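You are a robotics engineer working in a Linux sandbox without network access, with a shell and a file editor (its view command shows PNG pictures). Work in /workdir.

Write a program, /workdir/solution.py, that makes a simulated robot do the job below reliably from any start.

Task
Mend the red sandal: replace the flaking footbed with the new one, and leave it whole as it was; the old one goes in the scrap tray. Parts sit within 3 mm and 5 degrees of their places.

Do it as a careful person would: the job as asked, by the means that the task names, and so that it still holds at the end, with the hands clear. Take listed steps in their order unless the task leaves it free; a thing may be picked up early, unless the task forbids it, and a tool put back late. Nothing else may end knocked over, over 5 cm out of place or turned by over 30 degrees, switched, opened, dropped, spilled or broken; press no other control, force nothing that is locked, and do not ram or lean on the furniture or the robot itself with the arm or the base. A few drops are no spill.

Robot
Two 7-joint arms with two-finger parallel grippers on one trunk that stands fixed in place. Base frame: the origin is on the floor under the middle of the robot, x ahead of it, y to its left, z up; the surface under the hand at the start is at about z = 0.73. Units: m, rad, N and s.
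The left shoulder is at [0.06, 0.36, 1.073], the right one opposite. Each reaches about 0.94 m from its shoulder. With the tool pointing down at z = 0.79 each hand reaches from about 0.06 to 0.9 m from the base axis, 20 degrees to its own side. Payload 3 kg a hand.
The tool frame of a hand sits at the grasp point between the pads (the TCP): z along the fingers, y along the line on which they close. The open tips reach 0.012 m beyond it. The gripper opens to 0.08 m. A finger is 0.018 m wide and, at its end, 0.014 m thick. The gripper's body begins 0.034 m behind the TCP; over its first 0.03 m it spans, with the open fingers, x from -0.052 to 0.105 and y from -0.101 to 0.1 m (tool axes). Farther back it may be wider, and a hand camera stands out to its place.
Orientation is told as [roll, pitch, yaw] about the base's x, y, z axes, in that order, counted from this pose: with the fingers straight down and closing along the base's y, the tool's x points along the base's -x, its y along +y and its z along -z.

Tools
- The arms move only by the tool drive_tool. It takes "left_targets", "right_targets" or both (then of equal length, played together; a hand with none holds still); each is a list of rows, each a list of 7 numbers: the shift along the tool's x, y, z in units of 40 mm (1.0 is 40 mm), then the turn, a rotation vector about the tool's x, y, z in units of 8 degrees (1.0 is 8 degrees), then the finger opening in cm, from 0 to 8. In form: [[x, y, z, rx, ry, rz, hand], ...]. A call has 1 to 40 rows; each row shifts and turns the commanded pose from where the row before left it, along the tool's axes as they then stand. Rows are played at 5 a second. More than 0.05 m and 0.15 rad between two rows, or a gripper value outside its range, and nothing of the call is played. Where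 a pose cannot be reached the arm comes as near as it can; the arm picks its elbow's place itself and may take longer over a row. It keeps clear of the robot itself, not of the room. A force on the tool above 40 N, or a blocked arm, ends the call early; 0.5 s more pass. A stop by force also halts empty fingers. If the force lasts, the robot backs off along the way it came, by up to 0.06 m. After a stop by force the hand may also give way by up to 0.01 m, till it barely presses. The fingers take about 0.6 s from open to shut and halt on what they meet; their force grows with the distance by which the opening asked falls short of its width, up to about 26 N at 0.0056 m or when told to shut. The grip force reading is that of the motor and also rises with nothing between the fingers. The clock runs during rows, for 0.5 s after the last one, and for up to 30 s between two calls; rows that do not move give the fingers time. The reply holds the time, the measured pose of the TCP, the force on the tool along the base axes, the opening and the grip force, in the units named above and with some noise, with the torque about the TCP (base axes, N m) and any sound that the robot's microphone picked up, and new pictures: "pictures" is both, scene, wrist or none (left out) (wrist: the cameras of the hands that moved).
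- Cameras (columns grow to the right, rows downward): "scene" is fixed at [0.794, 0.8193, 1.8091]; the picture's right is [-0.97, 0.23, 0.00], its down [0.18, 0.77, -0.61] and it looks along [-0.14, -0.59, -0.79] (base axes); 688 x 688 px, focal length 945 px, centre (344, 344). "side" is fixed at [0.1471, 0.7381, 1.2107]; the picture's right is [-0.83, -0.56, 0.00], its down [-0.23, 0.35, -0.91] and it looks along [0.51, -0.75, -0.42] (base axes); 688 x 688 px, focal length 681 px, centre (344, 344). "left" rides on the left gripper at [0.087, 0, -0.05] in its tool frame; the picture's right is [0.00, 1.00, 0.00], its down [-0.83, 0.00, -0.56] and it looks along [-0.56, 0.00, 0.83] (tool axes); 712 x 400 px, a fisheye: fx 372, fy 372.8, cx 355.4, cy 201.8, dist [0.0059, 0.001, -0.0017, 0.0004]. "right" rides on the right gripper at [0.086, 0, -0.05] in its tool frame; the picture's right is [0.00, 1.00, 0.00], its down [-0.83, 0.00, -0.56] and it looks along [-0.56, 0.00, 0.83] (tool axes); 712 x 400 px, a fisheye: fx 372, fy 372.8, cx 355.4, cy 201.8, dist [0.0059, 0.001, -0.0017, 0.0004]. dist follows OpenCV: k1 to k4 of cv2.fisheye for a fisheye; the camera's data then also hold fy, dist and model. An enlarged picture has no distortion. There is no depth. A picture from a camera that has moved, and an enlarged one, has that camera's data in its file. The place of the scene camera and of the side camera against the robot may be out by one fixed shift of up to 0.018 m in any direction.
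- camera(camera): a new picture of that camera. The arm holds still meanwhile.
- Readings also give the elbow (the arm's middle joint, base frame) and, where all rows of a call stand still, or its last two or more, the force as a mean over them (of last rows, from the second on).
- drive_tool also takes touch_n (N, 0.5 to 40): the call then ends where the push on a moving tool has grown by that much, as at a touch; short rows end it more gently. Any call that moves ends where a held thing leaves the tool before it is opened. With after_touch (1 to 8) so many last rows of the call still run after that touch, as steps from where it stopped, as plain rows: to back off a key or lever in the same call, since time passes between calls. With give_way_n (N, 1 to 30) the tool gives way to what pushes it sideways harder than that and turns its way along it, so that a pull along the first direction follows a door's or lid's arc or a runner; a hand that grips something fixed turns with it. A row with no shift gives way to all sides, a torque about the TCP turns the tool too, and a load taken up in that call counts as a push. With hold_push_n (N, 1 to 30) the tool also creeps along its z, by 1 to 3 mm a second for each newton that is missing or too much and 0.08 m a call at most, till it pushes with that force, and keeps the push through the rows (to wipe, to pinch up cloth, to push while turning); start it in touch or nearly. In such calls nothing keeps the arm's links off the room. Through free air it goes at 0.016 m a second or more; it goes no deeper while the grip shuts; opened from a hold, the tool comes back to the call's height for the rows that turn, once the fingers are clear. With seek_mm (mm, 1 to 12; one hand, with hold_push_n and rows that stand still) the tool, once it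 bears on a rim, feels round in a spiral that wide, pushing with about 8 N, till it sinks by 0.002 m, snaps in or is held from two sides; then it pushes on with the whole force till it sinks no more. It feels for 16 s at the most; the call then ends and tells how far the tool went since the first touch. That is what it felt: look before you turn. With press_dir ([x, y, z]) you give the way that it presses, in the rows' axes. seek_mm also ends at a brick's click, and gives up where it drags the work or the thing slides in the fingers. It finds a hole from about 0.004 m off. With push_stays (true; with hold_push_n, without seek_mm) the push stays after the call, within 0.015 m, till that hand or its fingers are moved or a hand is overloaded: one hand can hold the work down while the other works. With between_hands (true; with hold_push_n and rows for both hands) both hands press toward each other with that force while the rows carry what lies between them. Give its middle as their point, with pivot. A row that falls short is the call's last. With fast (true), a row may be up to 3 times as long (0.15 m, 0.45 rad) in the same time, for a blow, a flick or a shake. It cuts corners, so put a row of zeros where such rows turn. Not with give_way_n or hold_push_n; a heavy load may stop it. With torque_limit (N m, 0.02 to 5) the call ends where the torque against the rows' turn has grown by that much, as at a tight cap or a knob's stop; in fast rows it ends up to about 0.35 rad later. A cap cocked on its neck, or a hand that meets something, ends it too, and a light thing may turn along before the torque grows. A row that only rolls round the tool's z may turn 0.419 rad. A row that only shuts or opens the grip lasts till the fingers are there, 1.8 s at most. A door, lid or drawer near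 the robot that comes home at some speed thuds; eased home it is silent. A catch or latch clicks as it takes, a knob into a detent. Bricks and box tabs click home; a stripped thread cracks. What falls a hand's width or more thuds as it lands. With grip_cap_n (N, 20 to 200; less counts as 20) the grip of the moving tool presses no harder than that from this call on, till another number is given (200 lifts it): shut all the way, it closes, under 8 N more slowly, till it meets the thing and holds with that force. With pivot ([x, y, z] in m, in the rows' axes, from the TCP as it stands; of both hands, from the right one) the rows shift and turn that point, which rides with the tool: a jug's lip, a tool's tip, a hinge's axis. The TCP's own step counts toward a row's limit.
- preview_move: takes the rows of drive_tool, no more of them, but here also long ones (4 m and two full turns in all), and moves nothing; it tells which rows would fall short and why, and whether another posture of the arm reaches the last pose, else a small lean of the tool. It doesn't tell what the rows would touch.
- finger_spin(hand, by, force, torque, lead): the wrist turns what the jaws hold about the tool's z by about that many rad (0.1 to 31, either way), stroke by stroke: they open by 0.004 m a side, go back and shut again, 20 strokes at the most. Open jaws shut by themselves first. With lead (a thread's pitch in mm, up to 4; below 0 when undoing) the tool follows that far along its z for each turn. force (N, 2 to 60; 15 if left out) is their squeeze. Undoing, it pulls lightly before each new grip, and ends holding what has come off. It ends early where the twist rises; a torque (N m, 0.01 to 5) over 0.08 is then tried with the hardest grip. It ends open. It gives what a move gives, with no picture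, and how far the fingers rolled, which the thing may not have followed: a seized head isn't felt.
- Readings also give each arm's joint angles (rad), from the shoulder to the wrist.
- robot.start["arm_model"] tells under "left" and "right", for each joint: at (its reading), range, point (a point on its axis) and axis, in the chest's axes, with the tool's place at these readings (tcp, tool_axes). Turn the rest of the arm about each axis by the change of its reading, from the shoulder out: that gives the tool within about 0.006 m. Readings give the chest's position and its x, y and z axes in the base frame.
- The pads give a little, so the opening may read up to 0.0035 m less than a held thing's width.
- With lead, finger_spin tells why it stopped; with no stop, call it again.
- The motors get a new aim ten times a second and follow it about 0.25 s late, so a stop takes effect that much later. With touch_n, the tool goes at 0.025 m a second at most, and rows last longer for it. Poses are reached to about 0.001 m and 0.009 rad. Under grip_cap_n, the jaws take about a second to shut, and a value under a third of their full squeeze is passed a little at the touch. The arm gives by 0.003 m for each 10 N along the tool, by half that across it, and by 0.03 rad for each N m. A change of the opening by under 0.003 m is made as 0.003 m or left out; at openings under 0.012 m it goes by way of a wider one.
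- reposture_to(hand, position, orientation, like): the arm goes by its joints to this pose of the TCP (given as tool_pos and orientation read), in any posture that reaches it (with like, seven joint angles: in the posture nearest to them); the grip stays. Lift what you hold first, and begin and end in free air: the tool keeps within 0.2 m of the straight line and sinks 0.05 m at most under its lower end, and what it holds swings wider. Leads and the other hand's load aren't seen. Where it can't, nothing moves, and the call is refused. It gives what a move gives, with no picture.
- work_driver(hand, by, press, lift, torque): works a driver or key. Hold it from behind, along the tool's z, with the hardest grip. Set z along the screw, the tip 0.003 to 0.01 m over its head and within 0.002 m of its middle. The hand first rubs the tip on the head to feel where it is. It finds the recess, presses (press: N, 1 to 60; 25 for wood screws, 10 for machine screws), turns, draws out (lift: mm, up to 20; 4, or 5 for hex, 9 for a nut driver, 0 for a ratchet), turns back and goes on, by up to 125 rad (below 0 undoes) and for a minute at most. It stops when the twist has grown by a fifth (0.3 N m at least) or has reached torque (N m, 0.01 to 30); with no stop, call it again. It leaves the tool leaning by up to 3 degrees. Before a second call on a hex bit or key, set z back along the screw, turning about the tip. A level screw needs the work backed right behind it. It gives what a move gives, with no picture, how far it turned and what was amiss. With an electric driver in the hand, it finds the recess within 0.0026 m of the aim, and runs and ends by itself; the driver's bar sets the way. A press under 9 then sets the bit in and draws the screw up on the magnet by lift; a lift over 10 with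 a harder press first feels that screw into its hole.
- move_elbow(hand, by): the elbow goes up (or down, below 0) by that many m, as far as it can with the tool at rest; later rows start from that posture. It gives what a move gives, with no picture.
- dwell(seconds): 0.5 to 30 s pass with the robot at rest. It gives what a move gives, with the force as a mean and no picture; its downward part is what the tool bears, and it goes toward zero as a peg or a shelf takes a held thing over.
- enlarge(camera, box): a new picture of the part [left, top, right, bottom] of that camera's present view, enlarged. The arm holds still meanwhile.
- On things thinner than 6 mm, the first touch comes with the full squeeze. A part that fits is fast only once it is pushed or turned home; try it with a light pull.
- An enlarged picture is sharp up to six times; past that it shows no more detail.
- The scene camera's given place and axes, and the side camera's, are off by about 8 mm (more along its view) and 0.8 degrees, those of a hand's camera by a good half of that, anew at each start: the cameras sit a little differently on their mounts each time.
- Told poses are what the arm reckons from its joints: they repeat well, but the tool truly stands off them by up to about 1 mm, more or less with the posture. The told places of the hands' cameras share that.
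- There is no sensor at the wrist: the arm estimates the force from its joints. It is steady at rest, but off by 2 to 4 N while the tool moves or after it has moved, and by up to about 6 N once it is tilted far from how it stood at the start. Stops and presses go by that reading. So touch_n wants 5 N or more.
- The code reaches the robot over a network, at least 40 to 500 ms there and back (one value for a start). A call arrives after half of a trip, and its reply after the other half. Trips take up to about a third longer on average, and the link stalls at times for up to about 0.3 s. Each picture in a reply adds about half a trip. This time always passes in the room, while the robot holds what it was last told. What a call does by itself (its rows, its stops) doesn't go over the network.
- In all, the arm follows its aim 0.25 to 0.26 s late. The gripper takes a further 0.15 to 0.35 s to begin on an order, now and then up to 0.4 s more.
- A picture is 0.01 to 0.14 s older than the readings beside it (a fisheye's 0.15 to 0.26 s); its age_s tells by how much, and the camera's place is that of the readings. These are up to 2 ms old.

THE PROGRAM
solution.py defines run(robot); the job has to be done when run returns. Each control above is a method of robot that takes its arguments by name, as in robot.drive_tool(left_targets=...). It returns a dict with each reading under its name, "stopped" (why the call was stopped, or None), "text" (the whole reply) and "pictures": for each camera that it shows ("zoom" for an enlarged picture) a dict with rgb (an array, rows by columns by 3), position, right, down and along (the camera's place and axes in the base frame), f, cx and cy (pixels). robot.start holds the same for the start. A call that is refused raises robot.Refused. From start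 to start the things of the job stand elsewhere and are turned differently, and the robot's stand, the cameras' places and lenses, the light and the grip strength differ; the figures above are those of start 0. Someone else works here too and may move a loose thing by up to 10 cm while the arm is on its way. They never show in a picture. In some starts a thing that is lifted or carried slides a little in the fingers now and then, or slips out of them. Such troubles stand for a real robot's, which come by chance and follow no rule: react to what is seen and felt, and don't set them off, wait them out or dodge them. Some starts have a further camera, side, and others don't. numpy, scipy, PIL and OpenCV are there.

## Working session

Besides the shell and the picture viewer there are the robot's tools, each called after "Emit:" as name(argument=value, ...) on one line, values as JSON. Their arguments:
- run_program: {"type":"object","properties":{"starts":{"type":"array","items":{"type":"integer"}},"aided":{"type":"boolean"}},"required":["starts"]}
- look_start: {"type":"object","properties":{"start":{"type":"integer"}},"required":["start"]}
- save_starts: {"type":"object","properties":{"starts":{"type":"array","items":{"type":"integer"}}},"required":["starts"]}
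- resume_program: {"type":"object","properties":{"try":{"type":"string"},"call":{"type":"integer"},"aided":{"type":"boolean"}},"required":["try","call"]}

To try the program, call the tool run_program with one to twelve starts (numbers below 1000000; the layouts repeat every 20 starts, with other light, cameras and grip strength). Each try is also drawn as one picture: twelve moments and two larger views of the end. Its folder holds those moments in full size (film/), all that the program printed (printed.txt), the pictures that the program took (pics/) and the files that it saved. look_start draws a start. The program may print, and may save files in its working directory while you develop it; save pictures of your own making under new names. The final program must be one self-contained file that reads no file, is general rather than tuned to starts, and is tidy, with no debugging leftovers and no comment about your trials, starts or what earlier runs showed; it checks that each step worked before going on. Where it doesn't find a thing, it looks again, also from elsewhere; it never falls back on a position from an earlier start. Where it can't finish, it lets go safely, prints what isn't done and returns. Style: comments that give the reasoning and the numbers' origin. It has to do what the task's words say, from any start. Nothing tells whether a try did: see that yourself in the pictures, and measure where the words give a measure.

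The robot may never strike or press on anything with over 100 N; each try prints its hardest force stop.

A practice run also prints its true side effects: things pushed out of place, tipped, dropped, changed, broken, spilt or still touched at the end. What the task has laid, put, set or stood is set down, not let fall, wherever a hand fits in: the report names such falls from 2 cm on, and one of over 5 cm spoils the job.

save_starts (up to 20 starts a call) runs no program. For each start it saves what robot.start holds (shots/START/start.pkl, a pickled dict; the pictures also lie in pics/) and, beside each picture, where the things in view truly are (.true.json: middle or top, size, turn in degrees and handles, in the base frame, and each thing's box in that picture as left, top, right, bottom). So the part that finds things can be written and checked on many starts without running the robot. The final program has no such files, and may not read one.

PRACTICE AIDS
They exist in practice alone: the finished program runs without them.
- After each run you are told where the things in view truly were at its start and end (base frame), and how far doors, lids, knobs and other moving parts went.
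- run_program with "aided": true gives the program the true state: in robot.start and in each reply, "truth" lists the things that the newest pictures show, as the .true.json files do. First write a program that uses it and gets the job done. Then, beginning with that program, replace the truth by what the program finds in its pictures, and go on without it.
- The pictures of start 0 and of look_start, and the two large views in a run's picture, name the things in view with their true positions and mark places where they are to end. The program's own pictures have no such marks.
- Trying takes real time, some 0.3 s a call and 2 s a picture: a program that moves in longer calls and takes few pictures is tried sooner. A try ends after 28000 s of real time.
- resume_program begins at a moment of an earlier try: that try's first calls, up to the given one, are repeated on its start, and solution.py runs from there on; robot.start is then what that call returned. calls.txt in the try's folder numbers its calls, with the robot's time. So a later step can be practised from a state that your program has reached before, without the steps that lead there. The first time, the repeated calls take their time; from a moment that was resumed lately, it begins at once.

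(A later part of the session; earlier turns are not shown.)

Emit:
run_program(starts=[3,5,10,2,7,1], aided=true)

```text
start 3: the program ran to its end; ended at 3171 s after 1359 calls; force stops 0; side effects: none; picture: runs/064_start3/film.png
truly, at the start (base frame, m): red sandal sole middle [0.671, 0.091, 0.747], turned -90.0 degrees; new footbed middle [0.672, 0.34, 0.748], turned 0.0 degrees; heel pad middle [0.671, 0.182, 0.757], turned -90.0 degrees; toe strap middle [0.671, 0.037, 0.775], turned -90.0 degrees; ankle strap middle [0.671, 0.169, 0.786], turned -90.0 degrees; brass cap middle [0.613, 0.036, 0.763], turned -90.0 degrees; brass cap middle [0.729, 0.037, 0.763], turned -90.0 degrees; brass cap middle [0.622, 0.151, 0.763], turned -90.0 degrees; brass cap middle [0.72, 0.152, 0.763], turned -90.0 degrees; flaking footbed middle [0.671, 0.092, 0.751], turned -90.0 degrees; scrap tray top [0.665, -0.249, 0.734], turned -79.0 degrees; scrap tray middle [0.665, -0.249, 0.745], turned -79.0 degrees
truly, at the end (base frame, m): red sandal sole middle [0.5, 0.003, 0.747], turned -1.0 degrees; new footbed middle [0.5, 0.003, 0.751], turned -1.0 degrees; heel pad middle [0.411, 0.004, 0.757], turned -5.0 degrees; toe strap middle [0.351, -0.269, 0.747], turned -142.0 degrees; ankle strap middle [0.355, 0.255, 0.762], turned 1.0 degrees; brass cap middle [0.596, -0.089, 0.736], turned 89.0 degrees; brass cap middle [0.498, 0.061, 0.736], turned -1.0 degrees; brass cap middle [0.476, -0.09, 0.736], turned -2.0 degrees; brass cap middle [0.445, 0.105, 0.736], turned -1.0 degrees; flaking footbed middle [0.664, -0.249, 0.736], turned 12.0 degrees; scrap tray top [0.665, -0.249, 0.734], turned -79.0 degrees; scrap tray middle [0.665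, -0.249, 0.745], turned -79.0 degrees
Setback: induced slip.
Setback: induced slip.
Setback: the left hand was stopped (stopped in row 11 (left hand): the held thing left the tool; the commanded pose is now the measured one).
Setback: the left hand was stopped (stopped in row 6 (left hand): the held thing left the tool; the commanded pose is now the measured one).
Setback: induced slip.
Setback: the left hand fell short.
Setback: the left hand fell short.
Setback: the toe strap cannot be stood up.
Setback: the left hand fell short.
Setback: the left hand fell short.
Not done: put on the toe strap, put on the ankle strap, put on the right rear cap, put on the left rear cap, put on the right front cap, put on the left front cap, put back the sandal

start 5: the program ran to its end; ended at 3153 s after 1465 calls; force stops 0; side effects: none; picture: runs/064_start5/film.png
truly, at the start (base frame, m): red sandal sole middle [0.688, -0.039, 0.747], turned -55.0 degrees; new footbed middle [0.822, 0.29, 0.748], turned 0.0 degrees; heel pad middle [0.636, 0.035, 0.757], turned -55.0 degrees; toe strap middle [0.719, -0.084, 0.775], turned -55.0 degrees; ankle strap middle [0.643, 0.025, 0.786], turned -55.0 degrees; brass cap middle [0.671, -0.117, 0.763], turned -55.0 degrees; brass cap middle [0.767, -0.051, 0.763], turned -55.0 degrees; brass cap middle [0.613, -0.017, 0.763], turned -55.0 degrees; brass cap middle [0.694, 0.039, 0.763], turned -55.0 degrees; flaking footbed middle [0.688, -0.039, 0.751], turned -55.0 degrees; scrap tray top [0.813, -0.316, 0.734], turned -97.0 degrees; scrap tray middle [0.813, -0.316, 0.745], turned -97.0 degrees
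truly, at the end (base frame, m): red sandal sole middle [0.591, 0.001, 0.747], turned 0.0 degrees; new footbed middle [0.591, 0.002, 0.751], turned 0.0 degrees; heel pad middle [0.501, 0.002, 0.757], turned -2.0 degrees; toe strap middle [0.528, -0.257, 0.747], turned -137.0 degrees; ankle strap middle [0.49, 0.165, 0.762], turned 0.0 degrees; brass cap middle [0.625, -0.105, 0.736], turned 1.0 degrees; brass cap middle [0.671, 0.105, 0.736], turned 0.0 degrees; brass cap middle [0.565, -0.09, 0.736], turned 0.0 degrees; brass cap middle [0.566, 0.091, 0.736], turned -1.0 degrees; flaking footbed middle [0.813, -0.314, 0.736], turned -8.0 degrees; scrap tray top [0.814, -0.315, 0.734], turned -97.0 degrees; scrap tray middle [0.814, -0.315, 0.745], turned -97.0 degrees
Setback: the left hand fell short.
Setback: induced slip.
Setback: the fingers missed the toe strap.
Setback: induced slip.
Setback: the toe strap cannot be stood up.
Setback: the toe strap cannot be stood up.
Setback: the toe strap cannot be stood up.
Setback: the toe strap cannot be stood up.
Not done: put on the toe strap, put on the ankle strap, put on the right rear cap, put on the left rear cap, put on the right front cap, put on the left front cap, put back the sandal

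start 10: the program ran to its end; ended at 1130 s after 639 calls; force stops 0; side effects: none; picture: runs/064_start10/film.png
truly, at the start (base frame, m): red sandal sole middle [0.505, 0.047, 0.747], turned -112.0 degrees; new footbed middle [0.622, 0.34, 0.748], turned 0.0 degrees; heel pad middle [0.539, 0.13, 0.757], turned -112.0 degrees; toe strap middle [0.485, -0.004, 0.775], turned -112.0 degrees; ankle strap middle [0.534, 0.119, 0.786], turned -112.0 degrees; brass cap middle [0.431, 0.018, 0.763], turned -112.0 degrees; brass cap middle [0.539, -0.026, 0.763], turned -112.0 degrees; brass cap middle [0.482, 0.121, 0.763], turned -112.0 degrees; brass cap middle [0.573, 0.084, 0.763], turned -112.0 degrees; flaking footbed middle [0.505, 0.047, 0.751], turned -112.0 degrees; scrap tray top [0.618, -0.223, 0.734], turned -95.0 degrees; scrap tray middle [0.618, -0.223, 0.745], turned -95.0 degrees; leaflet middle [0.878, 0.132, 0.863], turned -90.0 degrees
truly, at the end (base frame, m): red sandal sole middle [0.502, 0.048, 0.747], turned -108.0 degrees; new footbed middle [0.502, 0.049, 0.751], turned -108.0 degrees; heel pad middle [0.528, 0.134, 0.757], turned -108.0 degrees; toe strap middle [0.484, -0.004, 0.775], turned -109.0 degrees; ankle strap middle [0.525, 0.123, 0.786], turned -108.0 degrees; brass cap middle [0.429, 0.014, 0.763], turned -108.0 degrees; brass cap middle [0.54, -0.022, 0.763], turned -109.0 degrees; brass cap middle [0.474, 0.121, 0.763], turned -108.0 degrees; brass cap middle [0.567, 0.09, 0.763], turned -108.0 degrees; flaking footbed middle [0.618, -0.223, 0.736], turned -5.0 degrees; scrap tray top [0.618, -0.223, 0.734], turned -95.0 degrees; scrap tray middle [0.618, -0.223, 0.745], turned -95.0 degrees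; leaflet middle [0.878, 0.132, 0.863], turned -90.0 degrees
Setback: induced slip.
Setback: induced slip.
Setback: no grip on the old footbed serves.
Setback: the left hand fell short.
Done.

start 2: the program ran to its end; ended at 1491 s after 750 calls; force stops 0; side effects: none; picture: runs/064_start2/film.png
truly, at the start (base frame, m): red sandal sole middle [0.614, 0.106, 0.747], turned -121.0 degrees; new footbed middle [0.672, 0.34, 0.748], turned 0.0 degrees; heel pad middle [0.661, 0.184, 0.757], turned -121.0 degrees; toe strap middle [0.586, 0.059, 0.775], turned -121.0 degrees; ankle strap middle [0.654, 0.173, 0.786], turned -121.0 degrees; brass cap middle [0.536, 0.089, 0.763], turned -121.0 degrees; brass cap middle [0.636, 0.029, 0.763], turned -121.0 degrees; brass cap middle [0.603, 0.183, 0.763], turned -121.0 degrees; brass cap middle [0.687, 0.133, 0.763], turned -121.0 degrees; flaking footbed middle [0.614, 0.106, 0.751], turned -121.0 degrees; scrap tray top [0.581, -0.23, 0.734], turned -78.0 degrees; scrap tray middle [0.581, -0.23, 0.745], turned -78.0 degrees; leaflet middle [0.909, 0.026, 0.863], turned -94.0 degrees
truly, at the end (base frame, m): red sandal sole middle [0.611, 0.106, 0.747], turned -119.0 degrees; new footbed middle [0.611, 0.106, 0.751], turned -119.0 degrees; heel pad middle [0.654, 0.185, 0.757], turned -130.0 degrees; toe strap middle [0.585, 0.058, 0.775], turned -120.0 degrees; ankle strap middle [0.649, 0.174, 0.786], turned -119.0 degrees; brass cap middle [0.534, 0.086, 0.763], turned -96.0 degrees; brass cap middle [0.635, 0.03, 0.763], turned -137.0 degrees; brass cap middle [0.598, 0.182, 0.763], turned -119.0 degrees; flaking footbed middle [0.58, -0.229, 0.736], turned 12.0 degrees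; scrap tray top [0.581, -0.23, 0.734], turned -78.0 degrees; scrap tray middle [0.581, -0.23, 0.745], turned -78.0 degrees
Setback: induced slip.
Setback: no grip on the new footbed serves.
Setback: induced slip.
Setback: induced slip.
Setback: the left hand was stopped (stopped in row 6 (left hand): the held thing left the tool; the commanded pose is now the measured one).
Done.

start 7: the program ran to its end; ended at 926 s after 581 calls; force stops 1, the hardest at 40 N; side effects: none; picture: runs/064_start7/film.png
truly, at the start (base frame, m): red sandal sole middle [0.545, -0.096, 0.747], turned -127.0 degrees; new footbed middle [0.622, 0.19, 0.748], turned 0.0 degrees; heel pad middle [0.599, -0.024, 0.757], turned -127.0 degrees; toe strap middle [0.511, -0.14, 0.775], turned -127.0 degrees; ankle strap middle [0.592, -0.034, 0.786], turned -127.0 degrees; brass cap middle [0.465, -0.105, 0.763], turned -127.0 degrees; brass cap middle [0.558, -0.175, 0.763], turned -127.0 degrees; brass cap middle [0.542, -0.019, 0.763], turned -127.0 degrees; brass cap middle [0.62, -0.078, 0.763], turned -127.0 degrees; flaking footbed middle [0.545, -0.096, 0.751], turned -127.0 degrees; scrap tray top [0.564, -0.371, 0.734], turned -86.0 degrees; scrap tray middle [0.564, -0.371, 0.745], turned -86.0 degrees
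truly, at the end (base frame, m): red sandal sole middle [0.544, -0.097, 0.747], turned -126.0 degrees; new footbed middle [0.544, -0.097, 0.751], turned -126.0 degrees; heel pad middle [0.596, -0.023, 0.757], turned -125.0 degrees; toe strap middle [0.512, -0.141, 0.775], turned -126.0 degrees; ankle strap middle [0.589, -0.033, 0.786], turned -125.0 degrees; brass cap middle [0.465, -0.107, 0.763], turned -125.0 degrees; brass cap middle [0.56, -0.175, 0.763], turned -128.0 degrees; brass cap middle [0.54, -0.019, 0.763], turned -126.0 degrees; brass cap middle [0.619, -0.077, 0.763], turned -126.0 degrees; flaking footbed middle [0.562, -0.372, 0.736], turned 3.0 degrees; scrap tray top [0.564, -0.371, 0.734], turned -86.0 degrees; scrap tray middle [0.564, -0.371, 0.745], turned -86.0 degrees
Setback: induced slip.
Setback: induced slip.
Setback: induced slip.
Done.

start 1: the program ran to its end; ended at 1344 s after 794 calls; force stops 0; side effects: none; picture: runs/064_start1/film.png
truly, at the start (base frame, m): red sandal sole middle [0.614, -0.073, 0.747], turned -103.0 degrees; new footbed middle [0.672, 0.19, 0.748], turned 0.0 degrees; heel pad middle [0.634, 0.015, 0.757], turned -103.0 degrees; toe strap middle [0.602, -0.126, 0.775], turned -103.0 degrees; ankle strap middle [0.631, 0.003, 0.786], turned -103.0 degrees; brass cap middle [0.545, -0.113, 0.763], turned -103.0 degrees; brass cap middle [0.658, -0.139, 0.763], turned -103.0 degrees; brass cap middle [0.58, -0.003, 0.763], turned -103.0 degrees; brass cap middle [0.675, -0.025, 0.763], turned -103.0 degrees; flaking footbed middle [0.614, -0.073, 0.751], turned -103.0 degrees; scrap tray top [0.641, -0.385, 0.734], turned -103.0 degrees; scrap tray middle [0.641, -0.385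, 0.745], turned -103.0 degrees
truly, at the end (base frame, m): red sandal sole middle [0.614, -0.073, 0.747], turned -102.0 degrees; new footbed middle [0.614, -0.073, 0.751], turned -102.0 degrees; heel pad middle [0.631, 0.015, 0.757], turned -101.0 degrees; toe strap middle [0.603, -0.127, 0.775], turned -102.0 degrees; ankle strap middle [0.629, 0.003, 0.786], turned -101.0 degrees; brass cap middle [0.546, -0.116, 0.763], turned -102.0 degrees; brass cap middle [0.66, -0.139, 0.763], turned -102.0 degrees; brass cap middle [0.578, -0.005, 0.763], turned -101.0 degrees; brass cap middle [0.674, -0.024, 0.763], turned -72.0 degrees; flaking footbed middle [0.64, -0.385, 0.736], turned -13.0 degrees; scrap tray top [0.641, -0.385, 0.734], turned -103.0 degrees; scrap tray middle [0.641, -0.385, 0.745], turned -103.0 degrees
Setback: induced slip.
Setback: induced slip.
Setback: induced slip.
Setback: the fingers missed the left rear cap.
Setback: no grip on the left rear cap serves.
Done.
```

```bash
cd /workdir; ls runs | tail -12; for k in 3 5; do echo "=== $k"; grep -E "FAULT|   now|SPARE|FOUND|regrip by|shut|see_hold|!!" runs/064_start$k/spy.txt | cut -c1-220 | head -60; done
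```

```text
063_start10
063_start2
063_start3
063_start333
063_start5
063_start7
064_start1
064_start10
064_start2
064_start3
064_start5
064_start7
=== 3
[46 102s]   shut right gap 37.0 gf 40.2
[59 132s]   shut left gap 12.7 gf 40.0
[78 162s]   fit 21 see_hold brass cap sup 0.57 moved [-0.7 -0.5 -0. ] [ 0.1  0.2 -0. ] err [-0.1 -0.5  0.2] yaw -91/-1 tilt 0/0
[78 162s]   fit 22 see_hold brass cap sup 0.59 moved [-1.5 -0.5  1. ] [ 0.2  2.1 -0.1] err [-0.2 -1.8 -0.5] yaw -91/-1 tilt 2/0
[92 187s]   shut right gap 12.7 gf 40.1
[110 218s]   fit 25 see_hold brass cap sup 0.62 moved [-0.6 -0.3 -0. ] [ 0.1  0.1 -0. ] err [-1.1 -0.5  0.2] yaw 178/88 tilt 0/0
[110 218s]   fit 26 see_hold brass cap sup 0.61 moved [-0.1 -0.3 -0.3] [ 0.1  0.6 -0. ] err [-0.7 -0.5  0.4] yaw 178/88 tilt 1/0
[127 248s]   shut left gap 12.7 gf 39.8
[148 281s]   fit 29 see_hold brass cap sup 0.57 moved [-1.  -0.1 -0. ] [0. 0. 0.] err [0.6 0.3 0.6] yaw -91/-1 tilt 0/0
[148 281s]   fit 30 see_hold brass cap sup 0.56 moved [-1.1 -0.   0.1] [-0.   0.4  0. ] err [0.6 0.1 0.5] yaw -91/-1 tilt 0/0
[163 307s]   shut right gap 12.7 gf 40.3
[183 338s]   fit 33 see_hold brass cap sup 0.60 moved [-0.4 -0.1  0. ] [-0.  -0.2  0. ] err [-1.1  0.5  0.4] yaw 89/-1 tilt 0/0
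[183 338s]   fit 34 see_hold brass cap sup 0.61 moved [-0.6 -0.1  0.1] [-0.  -0.4  0. ] err [-1.1  0.7  0.3] yaw 89/-1 tilt 1/0
[197 363s]   shut left gap 64.3 gf 39.7
[200 373s] FAULT ('set_aside', 'ankle', 'tip', 1.0, 1, 60) [0.327 0.121 0.762]
[203 376s]    now [([0.363, 0.121, 0.768], 0.0, 79)]
[203 376s]   !! set_aside induced slip
[225 431s]   FOUND the ankle strap [0.331 0.121 0.763] err [-0.2 -0.   0.5] yaw -0/0 tilt 80/79
[229 455s]   regrip by right [-0. 40. -0.] -> [  0. -25.   0.] [0.361 0.255 0.751]
[236 470s]   shut right gap 64.1 gf 39.9
[239 476s]   fit 116 see_hold ankle strap sup 0.72 moved [ 0.5 -0.3 -0.1] [ 0.  -0.2  0.3] err [-0.3 -0.6  0.2] yaw -1/-1 tilt 15/15
[239 476s]   fit 117 see_hold ankle strap sup 0.74 moved [ 0.7 -0.3 -0.5] [ 0.  -0.3  0.3] err [-0.7 -0.6  0.5] yaw -1/-1 tilt 15/15
[261 525s]   FOUND the ankle strap [0.361 0.254 0.73 ] err [0.1 0.3 0.2] yaw 1/1 tilt 0/0
[270 554s]   shut left gap 64.6 gf 39.9
[273 558s]   fit 195 see_hold ankle strap sup 0.61 moved [ 0.6  0.9 -0. ] [-0.1  0.1 -0.1] err [-0.5  0.7  0.4] yaw 1/1 tilt 0/0
[273 558s]   fit 196 see_hold ankle strap sup 0.61 moved [ 0.7  0.9 -0.1] [-0.1  0.1 -0.1] err [-0.5  0.7  0.6] yaw 1/1 tilt 0/0
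[286 582s]   shut right gap 37.4 gf 40.3
[289 592s] FAULT ('set_aside', 'toe', 'tip', 1.0, 1, 48) [ 0.37  -0.15   0.762]
[292 595s]    now [([0.381, -0.15, 0.751], -3.0, 0)]
[292 595s]   !! set_aside induced slip
[311 649s]   FOUND the toe strap [ 0.381 -0.151  0.73 ] err [-0.3 -0.5 -0.4] yaw -3/-3 tilt 0/0
[317 676s]   shut right gap 37.2 gf 39.8
[320 680s]   fit 300 see_hold toe strap sup 0.75 moved [-0.4 -0.2 -0.2] [-0.1 -0.7  0.1] err [-0.2 -0.4 -0.6] yaw -3/-3 tilt 1/0
[320 680s]   fit 301 see_hold toe strap sup 0.79 moved [ 0.2 -0.2 -1.1] [-0.1  1.1  0.1] err [-0.2 -0.3  0.3] yaw -3/-3 tilt 1/0
[334 706s]   shut left gap 32.9 gf 39.4
[338 711s]   fit 304 see_hold heel pad sup 0.54 moved [-0.9  0.6 -0.1] [-0.3 -0.7  0.1] err [ 0.4  0.6 -0.6] yaw -0/-4 tilt 1/0
[338 711s]   fit 305 see_hold heel pad sup 0.55 moved [-0.2  0.6 -0.6] [-0.4 -0.2  0.1] err [-0.3  0.6 -0. ] yaw -0/-4 tilt 0/0
[351 738s]   shut right gap 60.7 gf 40.0
[354 744s]   fit 308 see_hold flaking footbed sup 0.53 moved [ 0.1  0.3 -0. ] [-0.2  0.1  0.3] err [0.4 0.1 0.8] yaw 12/12 tilt 0/0
[354 744s]   fit 309 see_hold flaking footbed sup 0.53 moved [ 0.1  0.3 -0.3] [-0.1 -0.1  0.3] err [0.4 0.1 1.1] yaw 12/12 tilt 0/0
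[360 751s]   fit 311 see_hold flaking footbed sup 0.49 moved [-0.  0. -0.] [-0. -0. -0.] err [0.2 0.4 0.1] yaw 12/12 tilt 1/0
[360 751s]   fit 312 see_hold flaking footbed sup 0.49 moved [-0.   0.  -0.2] [-0.  -0.1 -0. ] err [0.2 0.4 0.2] yaw 12/12 tilt 0/0
[374 776s]   shut left gap 60.2 gf 40.1
[376 782s]   !! put_on the left hand was stopped (stopped in row 11 (left hand): the held thing left the tool; the commanded pose is now the measured one)
[377 783s]   shut left gap 0.0 gf 30.5
[396 817s]   FOUND the new footbed [0.554 0.176 0.73 ] err [0.1 0.7 0.6] yaw 3/3 tilt 0/0
[403 840s]   shut left gap 60.5 gf 39.7
[406 844s]   fit 347 see_hold new footbed sup 0.65 moved [ 0.1  0.2 -0. ] [0.1 0.  0.3] err [0.2 0.4 0.2] yaw -1/-1 tilt 0/0
[406 844s]   fit 348 see_hold new footbed sup 0.65 moved [ 0.1  0.2 -0.1] [ 0.1 -0.1  0.3] err [0.2 0.4 0.3] yaw -1/-1 tilt 0/0
[408 848s]   fit 350 see_hold new footbed sup 0.54 moved [-0. -0. -0.] [0. 0. 0.] err [ 0.  -0.1  0.3] yaw -1/-1 tilt 0/0
[408 848s]   fit 351 see_hold new footbed sup 0.54 moved [-0. -0. -0.] [ 0. -0.  0.] err [ 0.  -0.1  0.3] yaw -1/-1 tilt 0/0
[423 873s]   shut left gap 33.1 gf 39.7
[425 878s]   !! put_on the left hand was stopped (stopped in row 6 (left hand): the held thing left the tool; the commanded pose is now the measured one)
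[426 879s]   shut left gap 0.0 gf 31.0
[455 924s]   FOUND the heel pad [0.412 0.005 0.753] err [-0.1  0.5  0.1] yaw -4/-8 tilt 10/11
[462 949s]   shut left gap 32.6 gf 40.0
[466 954s]   fit 443 see_hold heel pad sup 0.51 moved [0.2 0.9 0.1] [-1.4  0.3  0. ] err [-0.3  0.9  0.4] yaw -0/-5 tilt 2/2
[466 954s]   fit 444 see_hold heel pad sup 0.51 moved [-0.6  0.9  0.6] [-1.4 -0.3  0. ] err [ 0.4  0.9 -0.2] yaw -0/-5 tilt 2/2
[484 985s]   shut right gap 37.0 gf 40.0
[485 987s] FAULT ('put_on', 'toe', 'fly', 0.5, 1) [ 0.47  -0.074  0.772]
=== 5
[47 93s]   shut left gap 37.2 gf 22.0
[60 116s]   shut left gap 12.9 gf 22.2
[81 143s]   fit 21 see_hold brass cap sup 0.62 moved [-0.6  0.3 -0. ] [ 0.   0.2 -0.1] err [ 0.  -0.4  1.2] yaw -90/-1 tilt 0/0
[81 143s]   fit 22 see_hold brass cap sup 0.61 moved [-1.7  0.3  1.1] [ 0.   1.7 -0.1] err [ 0.  -2.   0.6] yaw -90/-1 tilt 1/0
[97 165s]   shut right gap 12.9 gf 22.1
[121 194s]   fit 25 see_hold brass cap sup 0.60 moved [-0.6 -0.   0. ] [-0.1 -0.2  0.1] err [-0.  -0.2  1. ] yaw 90/1 tilt 0/0
[121 194s]   fit 26 see_hold brass cap sup 0.61 moved [-0.8 -0.   0.1] [-0.1 -0.7  0.1] err [-0.   0.   0.9] yaw 90/1 tilt 0/0
[137 216s]   shut left gap 12.9 gf 22.2
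[161 246s]   fit 29 see_hold brass cap sup 0.59 moved [-0.4 -0.2 -0. ] [ 0.1  0.3 -0. ] err [-0.3 -0.8  0.6] yaw -91/-1 tilt 0/0
[161 246s]   fit 30 see_hold brass cap sup 0.61 moved [-1.6 -0.3  1.1] [ 0.1  1.7 -0. ] err [-0.3 -2.4 -0.1] yaw -91/-1 tilt 2/0
[175 265s]   shut right gap 12.9 gf 21.9
[198 294s]   fit 33 see_hold brass cap sup 0.59 moved [-0.8  0.3  0. ] [-0.  -0.4 -0. ] err [0.5 0.2 0.7] yaw 90/0 tilt 0/0
[198 294s]   fit 34 see_hold brass cap sup 0.59 moved [-0.6  0.3 -0.2] [-0.  -0.9 -0. ] err [ 0.5 -0.2  0.9] yaw 90/0 tilt 1/0
[213 315s]   shut left gap 64.5 gf 22.4
[216 326s]   !! set_aside the left hand fell short
[217 326s]   shut left gap 64.5 gf 21.8
[222 337s]   fit 37 see_hold ankle strap sup 0.71 moved [-0.   0.4 -0. ] [-0.5 -0.1  0.1] err [-0.2 -0.4  1.1] yaw -1/-1 tilt 0/0
[222 337s]   fit 38 see_hold ankle strap sup 0.71 moved [-0.   0.4 -0.1] [-0.5 -0.   0.1] err [-0.2 -0.4  1.1] yaw -1/-1 tilt 0/0
[246 385s]   FOUND the ankle strap [0.491 0.165 0.731] err [ 0.8 -0.6  0.9] yaw -0/0 tilt 0/0
[252 413s]   shut left gap 64.5 gf 21.5
[255 417s]   fit 116 see_hold ankle strap sup 0.69 moved [-0.   0.1 -0.5] [ 0.  -0.2 -0.1] err [ 0.3 -0.1 -0.1] yaw 0/0 tilt 0/0
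[255 417s]   fit 117 see_hold ankle strap sup 0.71 moved [ 0.3  0.1 -0.9] [ 0.  -0.2 -0.1] err [ 0.  -0.   0.3] yaw 0/0 tilt 0/0
[267 437s]   shut right gap 37.5 gf 21.8
[270 447s] FAULT ('set_aside', 'toe', 'tip', 1.0, 1, -48) [ 0.49  -0.15   0.761]
[273 449s]    now [([0.484, -0.151, 0.751], 0.0, 0)]
[273 449s]   !! set_aside induced slip
[295 498s]   FOUND the toe strap [ 0.484 -0.151  0.731] err [-0.2  0.2  0.3] yaw -0/0 tilt 0/0
[302 528s]   shut right gap 37.2 gf 22.2
[305 532s]   fit 221 see_hold toe strap sup 0.79 moved [-0.1 -0.   0. ] [0.1 0.6 0.1] err [0.1 0.6 1.3] yaw -0/0 tilt 1/0
[305 532s]   fit 222 see_hold toe strap sup 0.79 moved [-0.1  0.  -0.1] [0.1 0.9 0.1] err [0.1 0.7 1.3] yaw -0/0 tilt 1/0
[316 549s]   shut right gap 33.6 gf 21.3
[320 554s]   fit 225 see_hold heel pad sup 0.53 moved [-0.8 -0.1  0. ] [-0.1  0.2  0.1] err [-0.3 -0.1  0.1] yaw 0/-1 tilt 0/0
[320 554s]   fit 226 see_hold heel pad sup 0.53 moved [-1.4 -0.1  0.5] [-0.  -0.2  0.1] err [ 0.3 -0.1 -0.4] yaw 0/-1 tilt 0/0
[331 569s]   shut right gap 61.2 gf 22.1
[334 575s]   fit 229 see_hold flaking footbed sup 0.52 moved [ 0.9  0.5 -0. ] [ 0.1 -0.  -0.2] err [0.4 0.1 0.4] yaw -6/-7 tilt 0/0
[334 575s]   fit 230 see_hold flaking footbed sup 0.52 moved [ 0.9  0.5 -0.1] [ 0.1 -0.1 -0.2] err [0.4 0.1 0.5] yaw -6/-7 tilt 0/0
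[340 580s]   fit 232 see_hold flaking footbed sup 0.50 moved [ 0. -0. -0.] [-0.  0.  0.] err [0.5 0.3 0.7] yaw -8/-8 tilt 0/0
[340 580s]   fit 233 see_hold flaking footbed sup 0.50 moved [ 0.  -0.  -0.2] [ 0.  -0.1  0. ] err [0.5 0.3 0.8] yaw -8/-8 tilt 0/0
[352 599s]   shut left gap 60.6 gf 21.7
[355 605s]   fit 237 see_hold new footbed sup 0.50 moved [-0.   0.6 -0.1] [-0.6 -0.2  0.2] err [ 0.1 -0.   0.5] yaw -0/0 tilt 1/1
[355 605s]   fit 238 see_hold new footbed sup 0.49 moved [-0.1  0.6  0. ] [-0.6 -0.1  0.2] err [ 0.1 -0.   0.3] yaw -0/0 tilt 1/1
[357 607s]   fit 240 see_hold new footbed sup 0.51 moved [-0.   0.1  0. ] [-0.1  0.  -0. ] err [-0.  -0.4  1.3] yaw 0/0 tilt 0/0
[357 607s]   fit 241 see_hold new footbed sup 0.51 moved [-0.   0.1  0. ] [-0.1  0.  -0. ] err [-0.  -0.4  1.3] yaw 0/0 tilt 0/0
[374 631s]   shut right gap 33.9 gf 21.7
[378 636s]   fit 245 see_hold heel pad sup 0.45 moved [-0.8 -0.3  0. ] [1.2 0.3 0.1] err [0.5 0.5 0.5] yaw 0/-2 tilt 1/2
[378 636s]   fit 246 see_hold heel pad sup 0.45 moved [-1.1 -0.3  0.3] [1.3 0.1 0.1] err [0.8 0.5 0.2] yaw 0/-2 tilt 1/2
[392 656s]   shut right gap 0.0 gf 16.9
[392 656s]   !! put_on the fingers missed the toe strap
[413 703s]   FOUND the toe strap [ 0.419 -0.226  0.731] err [ 0.6 -0.5  0.3] yaw -8/-8 tilt 0/0
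[422 732s]   shut right gap 37.5 gf 22.0
[423 734s] FAULT ('put_on', 'toe', 'fly', 0.65, 1) [ 0.561 -0.084  0.78 ]
[426 741s]   shut right gap 0.0 gf 17.2
[427 741s]    now [([0.572, -0.099, 0.747], 0.0, 83)]
[427 741s]   !! put_on induced slip
[428 742s]   shut right gap 0.0 gf 17.4
[449 793s]   FOUND the toe strap [ 0.551 -0.098  0.746] err [-0.2  0.8  0.8] yaw 1/0 tilt 84/83
[452 809s]   regrip by left [  -0.  -24. -179.] -> [   0.   45. -180.] [ 0.5   -0.285  0.747]
[459 823s]   shut left gap 26.1 gf 21.6
[462 829s]   fit 455 see_hold toe strap sup 0.76 moved [ 0.8  0.2 -1.4] [ 1.4 -0.4 -0.3] err [-0.9  0.3  0.3] yaw 1/1 tilt 15/15
[462 829s]   fit 456 see_hold toe strap sup 0.77 moved [ 0.9  0.2 -1.5] [ 1.3 -0.5 -0.6] err [-0.9  0.4  0.4] yaw 1/1 tilt 15/15
```

```bash
cd /workdir; wc -c src/*; grep -n "def \|^class " src/f_job.py
```

```text
10147 src/a_geom.py
 6412 src/b_parts.py
17782 src/c_view.py
14129 src/d_hand.py
10721 src/e_scene.py
38166 src/f_job.py
97357 total
23:class Job:
24:    def __init__(self, robot):
33:    def other(self, hand):
38:    def is_clear(self, pose, cloud, opening, margin=1.5 * MM):
43:    def travel(self, hand, goal, land=True):
58:    def can_work(self, hand, poses):
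64:    def rest(self, hand, high=False):
75:    def look(self, hand, thing=None):
81:    def survey(self):
92:    def look_around(self, hand, thing):
104:    def detect(self, thing, views, rests, heights, reach=np.inf):
145:    def track(self, thing, views):
159:    def get_bearings(self, sandal):
188:    def choose(self, part, targets, grips, hands=None, avoid=NOTHING):
199:            def cost(option):
216:    def take_hold(self, hand, part, grip):
233:    def hold_down(self, holder, cap):
248:    def pop_off(self, hand):
262:    def pry(self, cap):
275:    def pick(self, part, targets, grips=None, avoid=NOTHING):
300:    def see_hold(self, hand, views):
314:    def let_go(self, hand):
325:    def hover(self, hand, base, place):
330:        def over():
351:    def free_places(self, part, roomy=False):
376:    def tray_places(self, part):
382:    def put_down(self, hand, target):
386:        def release():
398:    def set_aside(self, part):
403:    def scrap(self, part):
418:    def thread(self, hand, goal):
430:    def put_on(self, part):
460:    def rooms(self, stations):
467:    def route(self, goal, swing):
482:    def slide(self, sandal, goal):
497:    def turn_to_work(self, sandal, shunned=None):
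511:    def put_back(self, sandal):
520:    def back_off(self, hand):
538:    def berths(self, part):
543:    def unload(self, hand):
554:    def find(self, thing):
561:        def looks():
596:    def regrip(self, part):
623:    def make_way(self, part):
633:    def recover(self, thing, setback):
661:    def insist(self, action, thing):
676:    def clear_hands(self):
683:    def mend(self):
699:def run(robot):
```

```bash
cd /workdir; for k in 3 5; do echo "=== $k"; grep -E "FAULT|   now|SPARE|FOUND|regrip by|shut|see_hold|!!" runs/064_start$k/spy.txt | cut -c1-220 | tail -n +60 | head -50; done
```

```text
=== 3
[485 987s] FAULT ('put_on', 'toe', 'fly', 0.5, 1) [ 0.47  -0.074  0.772]
[488 993s]   shut right gap 0.0 gf 31.1
[489 993s]    now [([0.392, -0.116, 0.747], 0.0, 83)]
[489 993s]   !! put_on induced slip
[490 995s]   shut right gap 0.0 gf 30.9
[509 1045s]   FOUND the toe strap [ 0.412 -0.117  0.745] err [-0.1 -0.6  0.3] yaw 180/0 tilt 83/83
[514 1069s]   regrip by left [  0. -23.  -0.] -> [   0.   45. -180.] [ 0.365 -0.195  0.746]
[519 1081s]   shut left gap 26.4 gf 39.7
[522 1093s]   fit 552 see_hold toe strap sup 0.81 moved [ 0.2 -0.  -2.2] [-2.3 -0.2 -0.6] err [-0.6 -0.6  0.9] yaw -1/178 tilt 15/16
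[522 1093s]   fit 553 see_hold toe strap sup 0.82 moved [ 0.3 -0.  -2.4] [-1.5 -0.4  0.5] err [-0.7 -1.1  1.1] yaw -1/178 tilt 15/16
[549 1160s]   FOUND the toe strap [ 0.336 -0.192  0.745] err [-0.4 -0.1  0.1] yaw 37/-143 tilt 84/83
[553 1182s]   regrip by left [   0.  -24. -143.] -> [   0.   45. -180.] [ 0.365 -0.24   0.746]
[560 1198s]   shut left gap 26.4 gf 39.8
[568 1211s]   fit 655 see_hold toe strap sup 0.83 moved [ 0.5 -0.4 -1.9] [-1.9 -0.1 -0.1] err [0.2 1.1 0.3] yaw -1/178 tilt 15/15
[568 1211s]   fit 656 see_hold toe strap sup 0.83 moved [ 0.5 -0.4 -2. ] [-1.3 -0.2  0.7] err [0.2 0.8 0.4] yaw -1/178 tilt 15/15
[587 1258s]   FOUND the toe strap [ 0.335 -0.241  0.745] err [-0.2 -0.6  0.1] yaw 42/-138 tilt 84/83
[591 1274s]   regrip by left [  -0.  -24. -138.] -> [   0.   45. -180.] [ 0.365 -0.285  0.746]
[599 1291s]   shut left gap 26.4 gf 40.2
[606 1303s]   fit 758 see_hold toe strap sup 0.83 moved [ 0.1 -0.9 -1.5] [-1.5 -0.3  0.3] err [0.2 0.3 0.3] yaw -1/179 tilt 15/15
[606 1303s]   fit 759 see_hold toe strap sup 0.82 moved [ 0.1 -0.9 -1.6] [-1.3 -0.4  0.7] err [0.2 0.1 0.4] yaw -1/179 tilt 15/15
[627 1355s]   !! find the left hand fell short
[627 1355s]   !! regrip the left hand fell short
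[627 1355s]   !! make_way the left hand fell short
[627 1355s]   !! recover the left hand fell short
[656 1434s]   !! find the left hand fell short
[656 1434s]   !! recover the left hand fell short
[702 1537s]   FOUND the toe strap [ 0.336 -0.285  0.745] err [ 0.3 -0.2  0.2] yaw 41/-139 tilt 84/83
[707 1567s]   regrip by left [   0.  -24. -139.] -> [   0.   45. -180.] [ 0.365 -0.285  0.746]
[714 1582s]   shut left gap 26.4 gf 40.4
[721 1595s]   fit 961 see_hold toe strap sup 0.83 moved [ 0.3 -0.6 -1.5] [-1.6 -0.   0.2] err [-0.2  0.  -0.3] yaw -1/179 tilt 15/15
[721 1595s]   fit 962 see_hold toe strap sup 0.83 moved [ 0.4 -0.6 -1.6] [-1.3 -0.1  0.6] err [-0.3 -0.2 -0.3] yaw -1/179 tilt 15/15
[757 1671s]   FOUND the toe strap [ 0.335 -0.281  0.745] err [ 0.  -0.1  0.2] yaw 38/-142 tilt 84/83
[762 1702s]   regrip by left [   0.  -24. -142.] -> [   0.   45. -180.] [ 0.365 -0.285  0.746]
[769 1718s]   shut left gap 26.6 gf 40.1
[776 1730s]   fit 1064 see_hold toe strap sup 0.83 moved [ 0.6  0.1 -2. ] [-2.   0.3 -0.8] err [-0.3  0.6  0.3] yaw -1/179 tilt 15/15
[776 1730s]   fit 1065 see_hold toe strap sup 0.83 moved [ 0.6  0.1 -2.2] [-1.3  0.1  0.3] err [-0.4  0.2  0.5] yaw -1/179 tilt 15/15
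[812 1806s]   FOUND the toe strap [ 0.337 -0.282  0.745] err [-0.5  0.   0.2] yaw 36/-143 tilt 84/83
[817 1836s]   regrip by left [   0.  -24. -144.] -> [   0.   45. -180.] [ 0.365 -0.24   0.746]
[824 1852s]   shut left gap 26.4 gf 39.7
[831 1864s]   fit 1167 see_hold toe strap sup 0.83 moved [ 0.5  0.  -1.6] [-1.7  0.1 -0.2] err [-0.4  0.3  0.3] yaw -1/179 tilt 15/15
[831 1864s]   fit 1168 see_hold toe strap sup 0.83 moved [ 0.5  0.  -1.8] [-1.2  0.   0.5] err [-0.4  0.   0.4] yaw -1/179 tilt 15/15
[857 1923s]   FOUND the toe strap [ 0.339 -0.238  0.745] err [ 0.9 -0.   0.1] yaw 38/-142 tilt 84/83
[861 1944s]   regrip by left [  -0.  -24. -142.] -> [   0.   45. -180.] [ 0.365 -0.195  0.746]
[867 1958s]   shut left gap 26.2 gf 40.3
[875 1972s]   fit 1270 see_hold toe strap sup 0.81 moved [-0.7 -1.1 -2.2] [-2.2 -1.   0.8] err [-0.2 -0.2  0. ] yaw -2/177 tilt 16/16
[875 1972s]   fit 1271 see_hold toe strap sup 0.81 moved [-0.7 -1.1 -2.3] [-1.9 -1.1  1.2] err [-0.2 -0.4  0.1] yaw -2/177 tilt 16/16
[903 2040s]   FOUND the toe strap [ 0.339 -0.192  0.745] err [-0.5 -0.6  0.1] yaw 36/-145 tilt 84/83
[906 2062s]   regrip by left [   0.  -24. -144.] -> [   0.   45. -180.] [ 0.365 -0.15   0.746]
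[912 2076s]   shut left gap 26.6 gf 40.0
[915 2083s]   fit 1373 see_hold toe strap sup 0.77 moved [-0.2  0.5 -0.6] [ 0.6  0.2 -0.2] err [-0.4  1.1 -0.1] yaw 1/-179 tilt 15/15
=== 5
[462 829s]   fit 456 see_hold toe strap sup 0.77 moved [ 0.9  0.2 -1.5] [ 1.3 -0.5 -0.6] err [-0.9  0.4  0.4] yaw 1/1 tilt 15/15
[490 888s]   FOUND the toe strap [ 0.471 -0.292  0.746] err [0.1 0.1 0.8] yaw -37/-37 tilt 84/83
[492 907s]   regrip by right [  0. -24. 143.] -> [-0. 45. -0.] [ 0.555 -0.33   0.747]
[497 917s]   shut right gap 26.7 gf 21.6
[504 930s]   fit 558 see_hold toe strap sup 0.77 moved [ 0.1 -0.7 -1.6] [-1.6  0.1 -0.4] err [ 1.1 -0.   0.3] yaw 180/179 tilt 15/15
[504 930s]   fit 559 see_hold toe strap sup 0.79 moved [ 0.2 -0.6 -1.9] [-0.8 -0.2  0.7] err [1.1 0.5 0.5] yaw 179/179 tilt 15/15
[526 981s]   FOUND the toe strap [ 0.582 -0.334  0.746] err [ 0.5 -0.1  1.3] yaw -143/-143 tilt 83/83
[528 1001s]   regrip by right [ -0. -23.  37.] -> [-0. 45. -0.] [ 0.555 -0.33   0.747]
[535 1012s]   shut right gap 26.7 gf 22.2
[538 1019s]   fit 661 see_hold toe strap sup 0.77 moved [-0.1 -0.6 -1.9] [-1.8 -0.5  0.1] err [ 1.2 -0.3  1.2] yaw 178/178 tilt 16/16
[538 1019s]   fit 662 see_hold toe strap sup 0.80 moved [-0.1 -0.6 -2.1] [-1.1 -0.8  1.3] err [1.3 0.2 1.4] yaw 178/178 tilt 16/16
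[564 1071s]   FOUND the toe strap [ 0.588 -0.334  0.746] err [ 0.6 -0.3  0.8] yaw -139/-139 tilt 84/83
[568 1091s]   regrip by right [ -0. -24.  41.] -> [-0. 45. -0.] [ 0.555 -0.285  0.747]
[574 1102s]   shut right gap 26.7 gf 21.8
[577 1108s]   fit 764 see_hold toe strap sup 0.77 moved [-0.2 -0.3 -2. ] [-2.  -0.5  0.3] err [ 0.9 -0.4  0.2] yaw 178/178 tilt 16/16
[577 1108s]   fit 765 see_hold toe strap sup 0.79 moved [-0.2 -0.3 -2.2] [-1.4 -0.7  1.3] err [0.9 0.  0.4] yaw 178/178 tilt 16/16
[602 1159s]   FOUND the toe strap [ 0.589 -0.289  0.746] err [0.2 0.  1.1] yaw -137/-137 tilt 83/83
[606 1179s]   regrip by right [  0. -23.  43.] -> [-0. 45. -0.] [ 0.51  -0.24   0.747]
[612 1189s]   shut right gap 27.0 gf 21.8
[615 1195s]   fit 867 see_hold toe strap sup 0.75 moved [-1.7  0.  -1.5] [-1.4 -0.  -0.6] err [ 1.1 -0.7 -0. ] yaw 180/179 tilt 15/16
[615 1195s]   fit 868 see_hold toe strap sup 0.80 moved [-1.6  0.  -1.9] [-0.4 -0.4  0.9] err [ 1.2 -0.   0.3] yaw 179/179 tilt 15/16
[640 1250s]   FOUND the toe strap [ 0.541 -0.246  0.746] err [-0.1  0.1  0.8] yaw -143/-143 tilt 84/83
[655 1270s]   regrip by right [ -0. -20.  37.] -> [  0. -20. 180.] [ 0.53  -0.24   0.758]
[663 1286s]   shut right gap 26.7 gf 22.4
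[666 1293s]   fit 970 see_hold toe strap sup 0.67 moved [-0.3 -0.  -1.2] [-1.1  0.6 -0.4] err [0.3 0.3 1. ] yaw 1/-6 tilt 83/84
[666 1293s]   fit 971 see_hold toe strap sup 0.69 moved [-0.2 -0.1 -1.4] [-0.6  0.4  0.4] err [0.4 0.  1.1] yaw -0/-6 tilt 83/84
[690 1350s]   FOUND the toe strap [ 0.53  -0.241  0.746] err [0.  0.1 0.8] yaw -1/-1 tilt 84/83
[690 1350s]   !! recover the toe strap cannot be stood up
[708 1411s]   FOUND the toe strap [ 0.53  -0.241  0.746] err [0.3 0.1 0.8] yaw -1/-1 tilt 84/83
[710 1431s]   regrip by left [   0.  -24. -181.] -> [   0.   45. -180.] [ 0.5   -0.195  0.747]
[716 1444s]   shut left gap 27.0 gf 22.7
[719 1449s]   fit 1173 see_hold toe strap sup 0.81 moved [ 0.6 -0.1 -1.6] [-1.5  0.4 -1. ] err [-0.9 -0.1  0.7] yaw -0/0 tilt 15/15
[719 1449s]   fit 1174 see_hold toe strap sup 0.84 moved [ 0.9 -0.1 -2. ] [-0.9  0.2 -0.2] err [-0.9 -0.5  1.2] yaw -0/0 tilt 15/15
[754 1519s]   FOUND the toe strap [ 0.469 -0.191  0.746] err [-0.  -0.5  0.8] yaw 42/41 tilt 84/83
[756 1538s]   regrip by left [   0.  -24. -138.] -> [   0.   45. -180.] [ 0.5   -0.24   0.747]
[765 1553s]   shut left gap 26.4 gf 21.6
[768 1559s]   fit 1276 see_hold toe strap sup 0.77 moved [-0.3 -0.2 -1. ] [ 1.  -0.   0.3] err [-0.7 -0.   0.1] yaw 0/1 tilt 15/15
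[768 1559s]   fit 1277 see_hold toe strap sup 0.77 moved [-0.2 -0.2 -1.2] [ 0.9 -0.1 -0. ] err [-0.7  0.1  0.2] yaw 1/1 tilt 15/15
[799 1620s]   FOUND the toe strap [ 0.469 -0.243  0.746] err [ 0.1 -0.5  0.8] yaw -41/-41 tilt 84/83
[801 1640s]   regrip by right [  0. -24. 139.] -> [-0. 45. -0.] [ 0.555 -0.33   0.747]
[807 1651s]   shut right gap 26.7 gf 22.0
[814 1664s]   fit 1379 see_hold toe strap sup 0.79 moved [ 0.8  0.  -1.9] [1.9 0.1 0.8] err [0.9 0.5 0.7] yaw -179/-179 tilt 15/15
[814 1664s]   fit 1380 see_hold toe strap sup 0.81 moved [ 0.9  0.  -2.1] [ 1.1 -0.  -0.4] err [0.9 0.  0.9] yaw -179/-179 tilt 15/15
[836 1712s]   FOUND the toe strap [ 0.587 -0.327  0.746] err [ 1.  -0.7  0.8] yaw 138/138 tilt 84/83
[851 1731s]   regrip by right [  0.  -0. 138.] -> [ 0. -0.  0.] [ 0.485 -0.33   0.758]
[856 1744s]   shut right gap 26.4 gf 22.1
[859 1751s]   fit 1482 see_hold toe strap sup 0.60 moved [-0.5  0.3 -1.3] [1.3 0.2 0. ] err [ 0.9 -0.5 -0.4] yaw -0/-13 tilt 84/84
[859 1751s]   fit 1483 see_hold toe strap sup 0.59 moved [-0.1  0.2 -1.6] [ 0.9  0.2 -0.4] err [ 0.5 -0.4 -0. ] yaw 0/-13 tilt 84/84
[887 1804s]   FOUND the toe strap [ 0.483 -0.33   0.746] err [-0.5 -0.   0.8] yaw -0/0 tilt 84/83
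[890 1822s]   regrip by right [  0. -24. 180.] -> [-0. 45. -0.] [ 0.51  -0.33   0.747]
```

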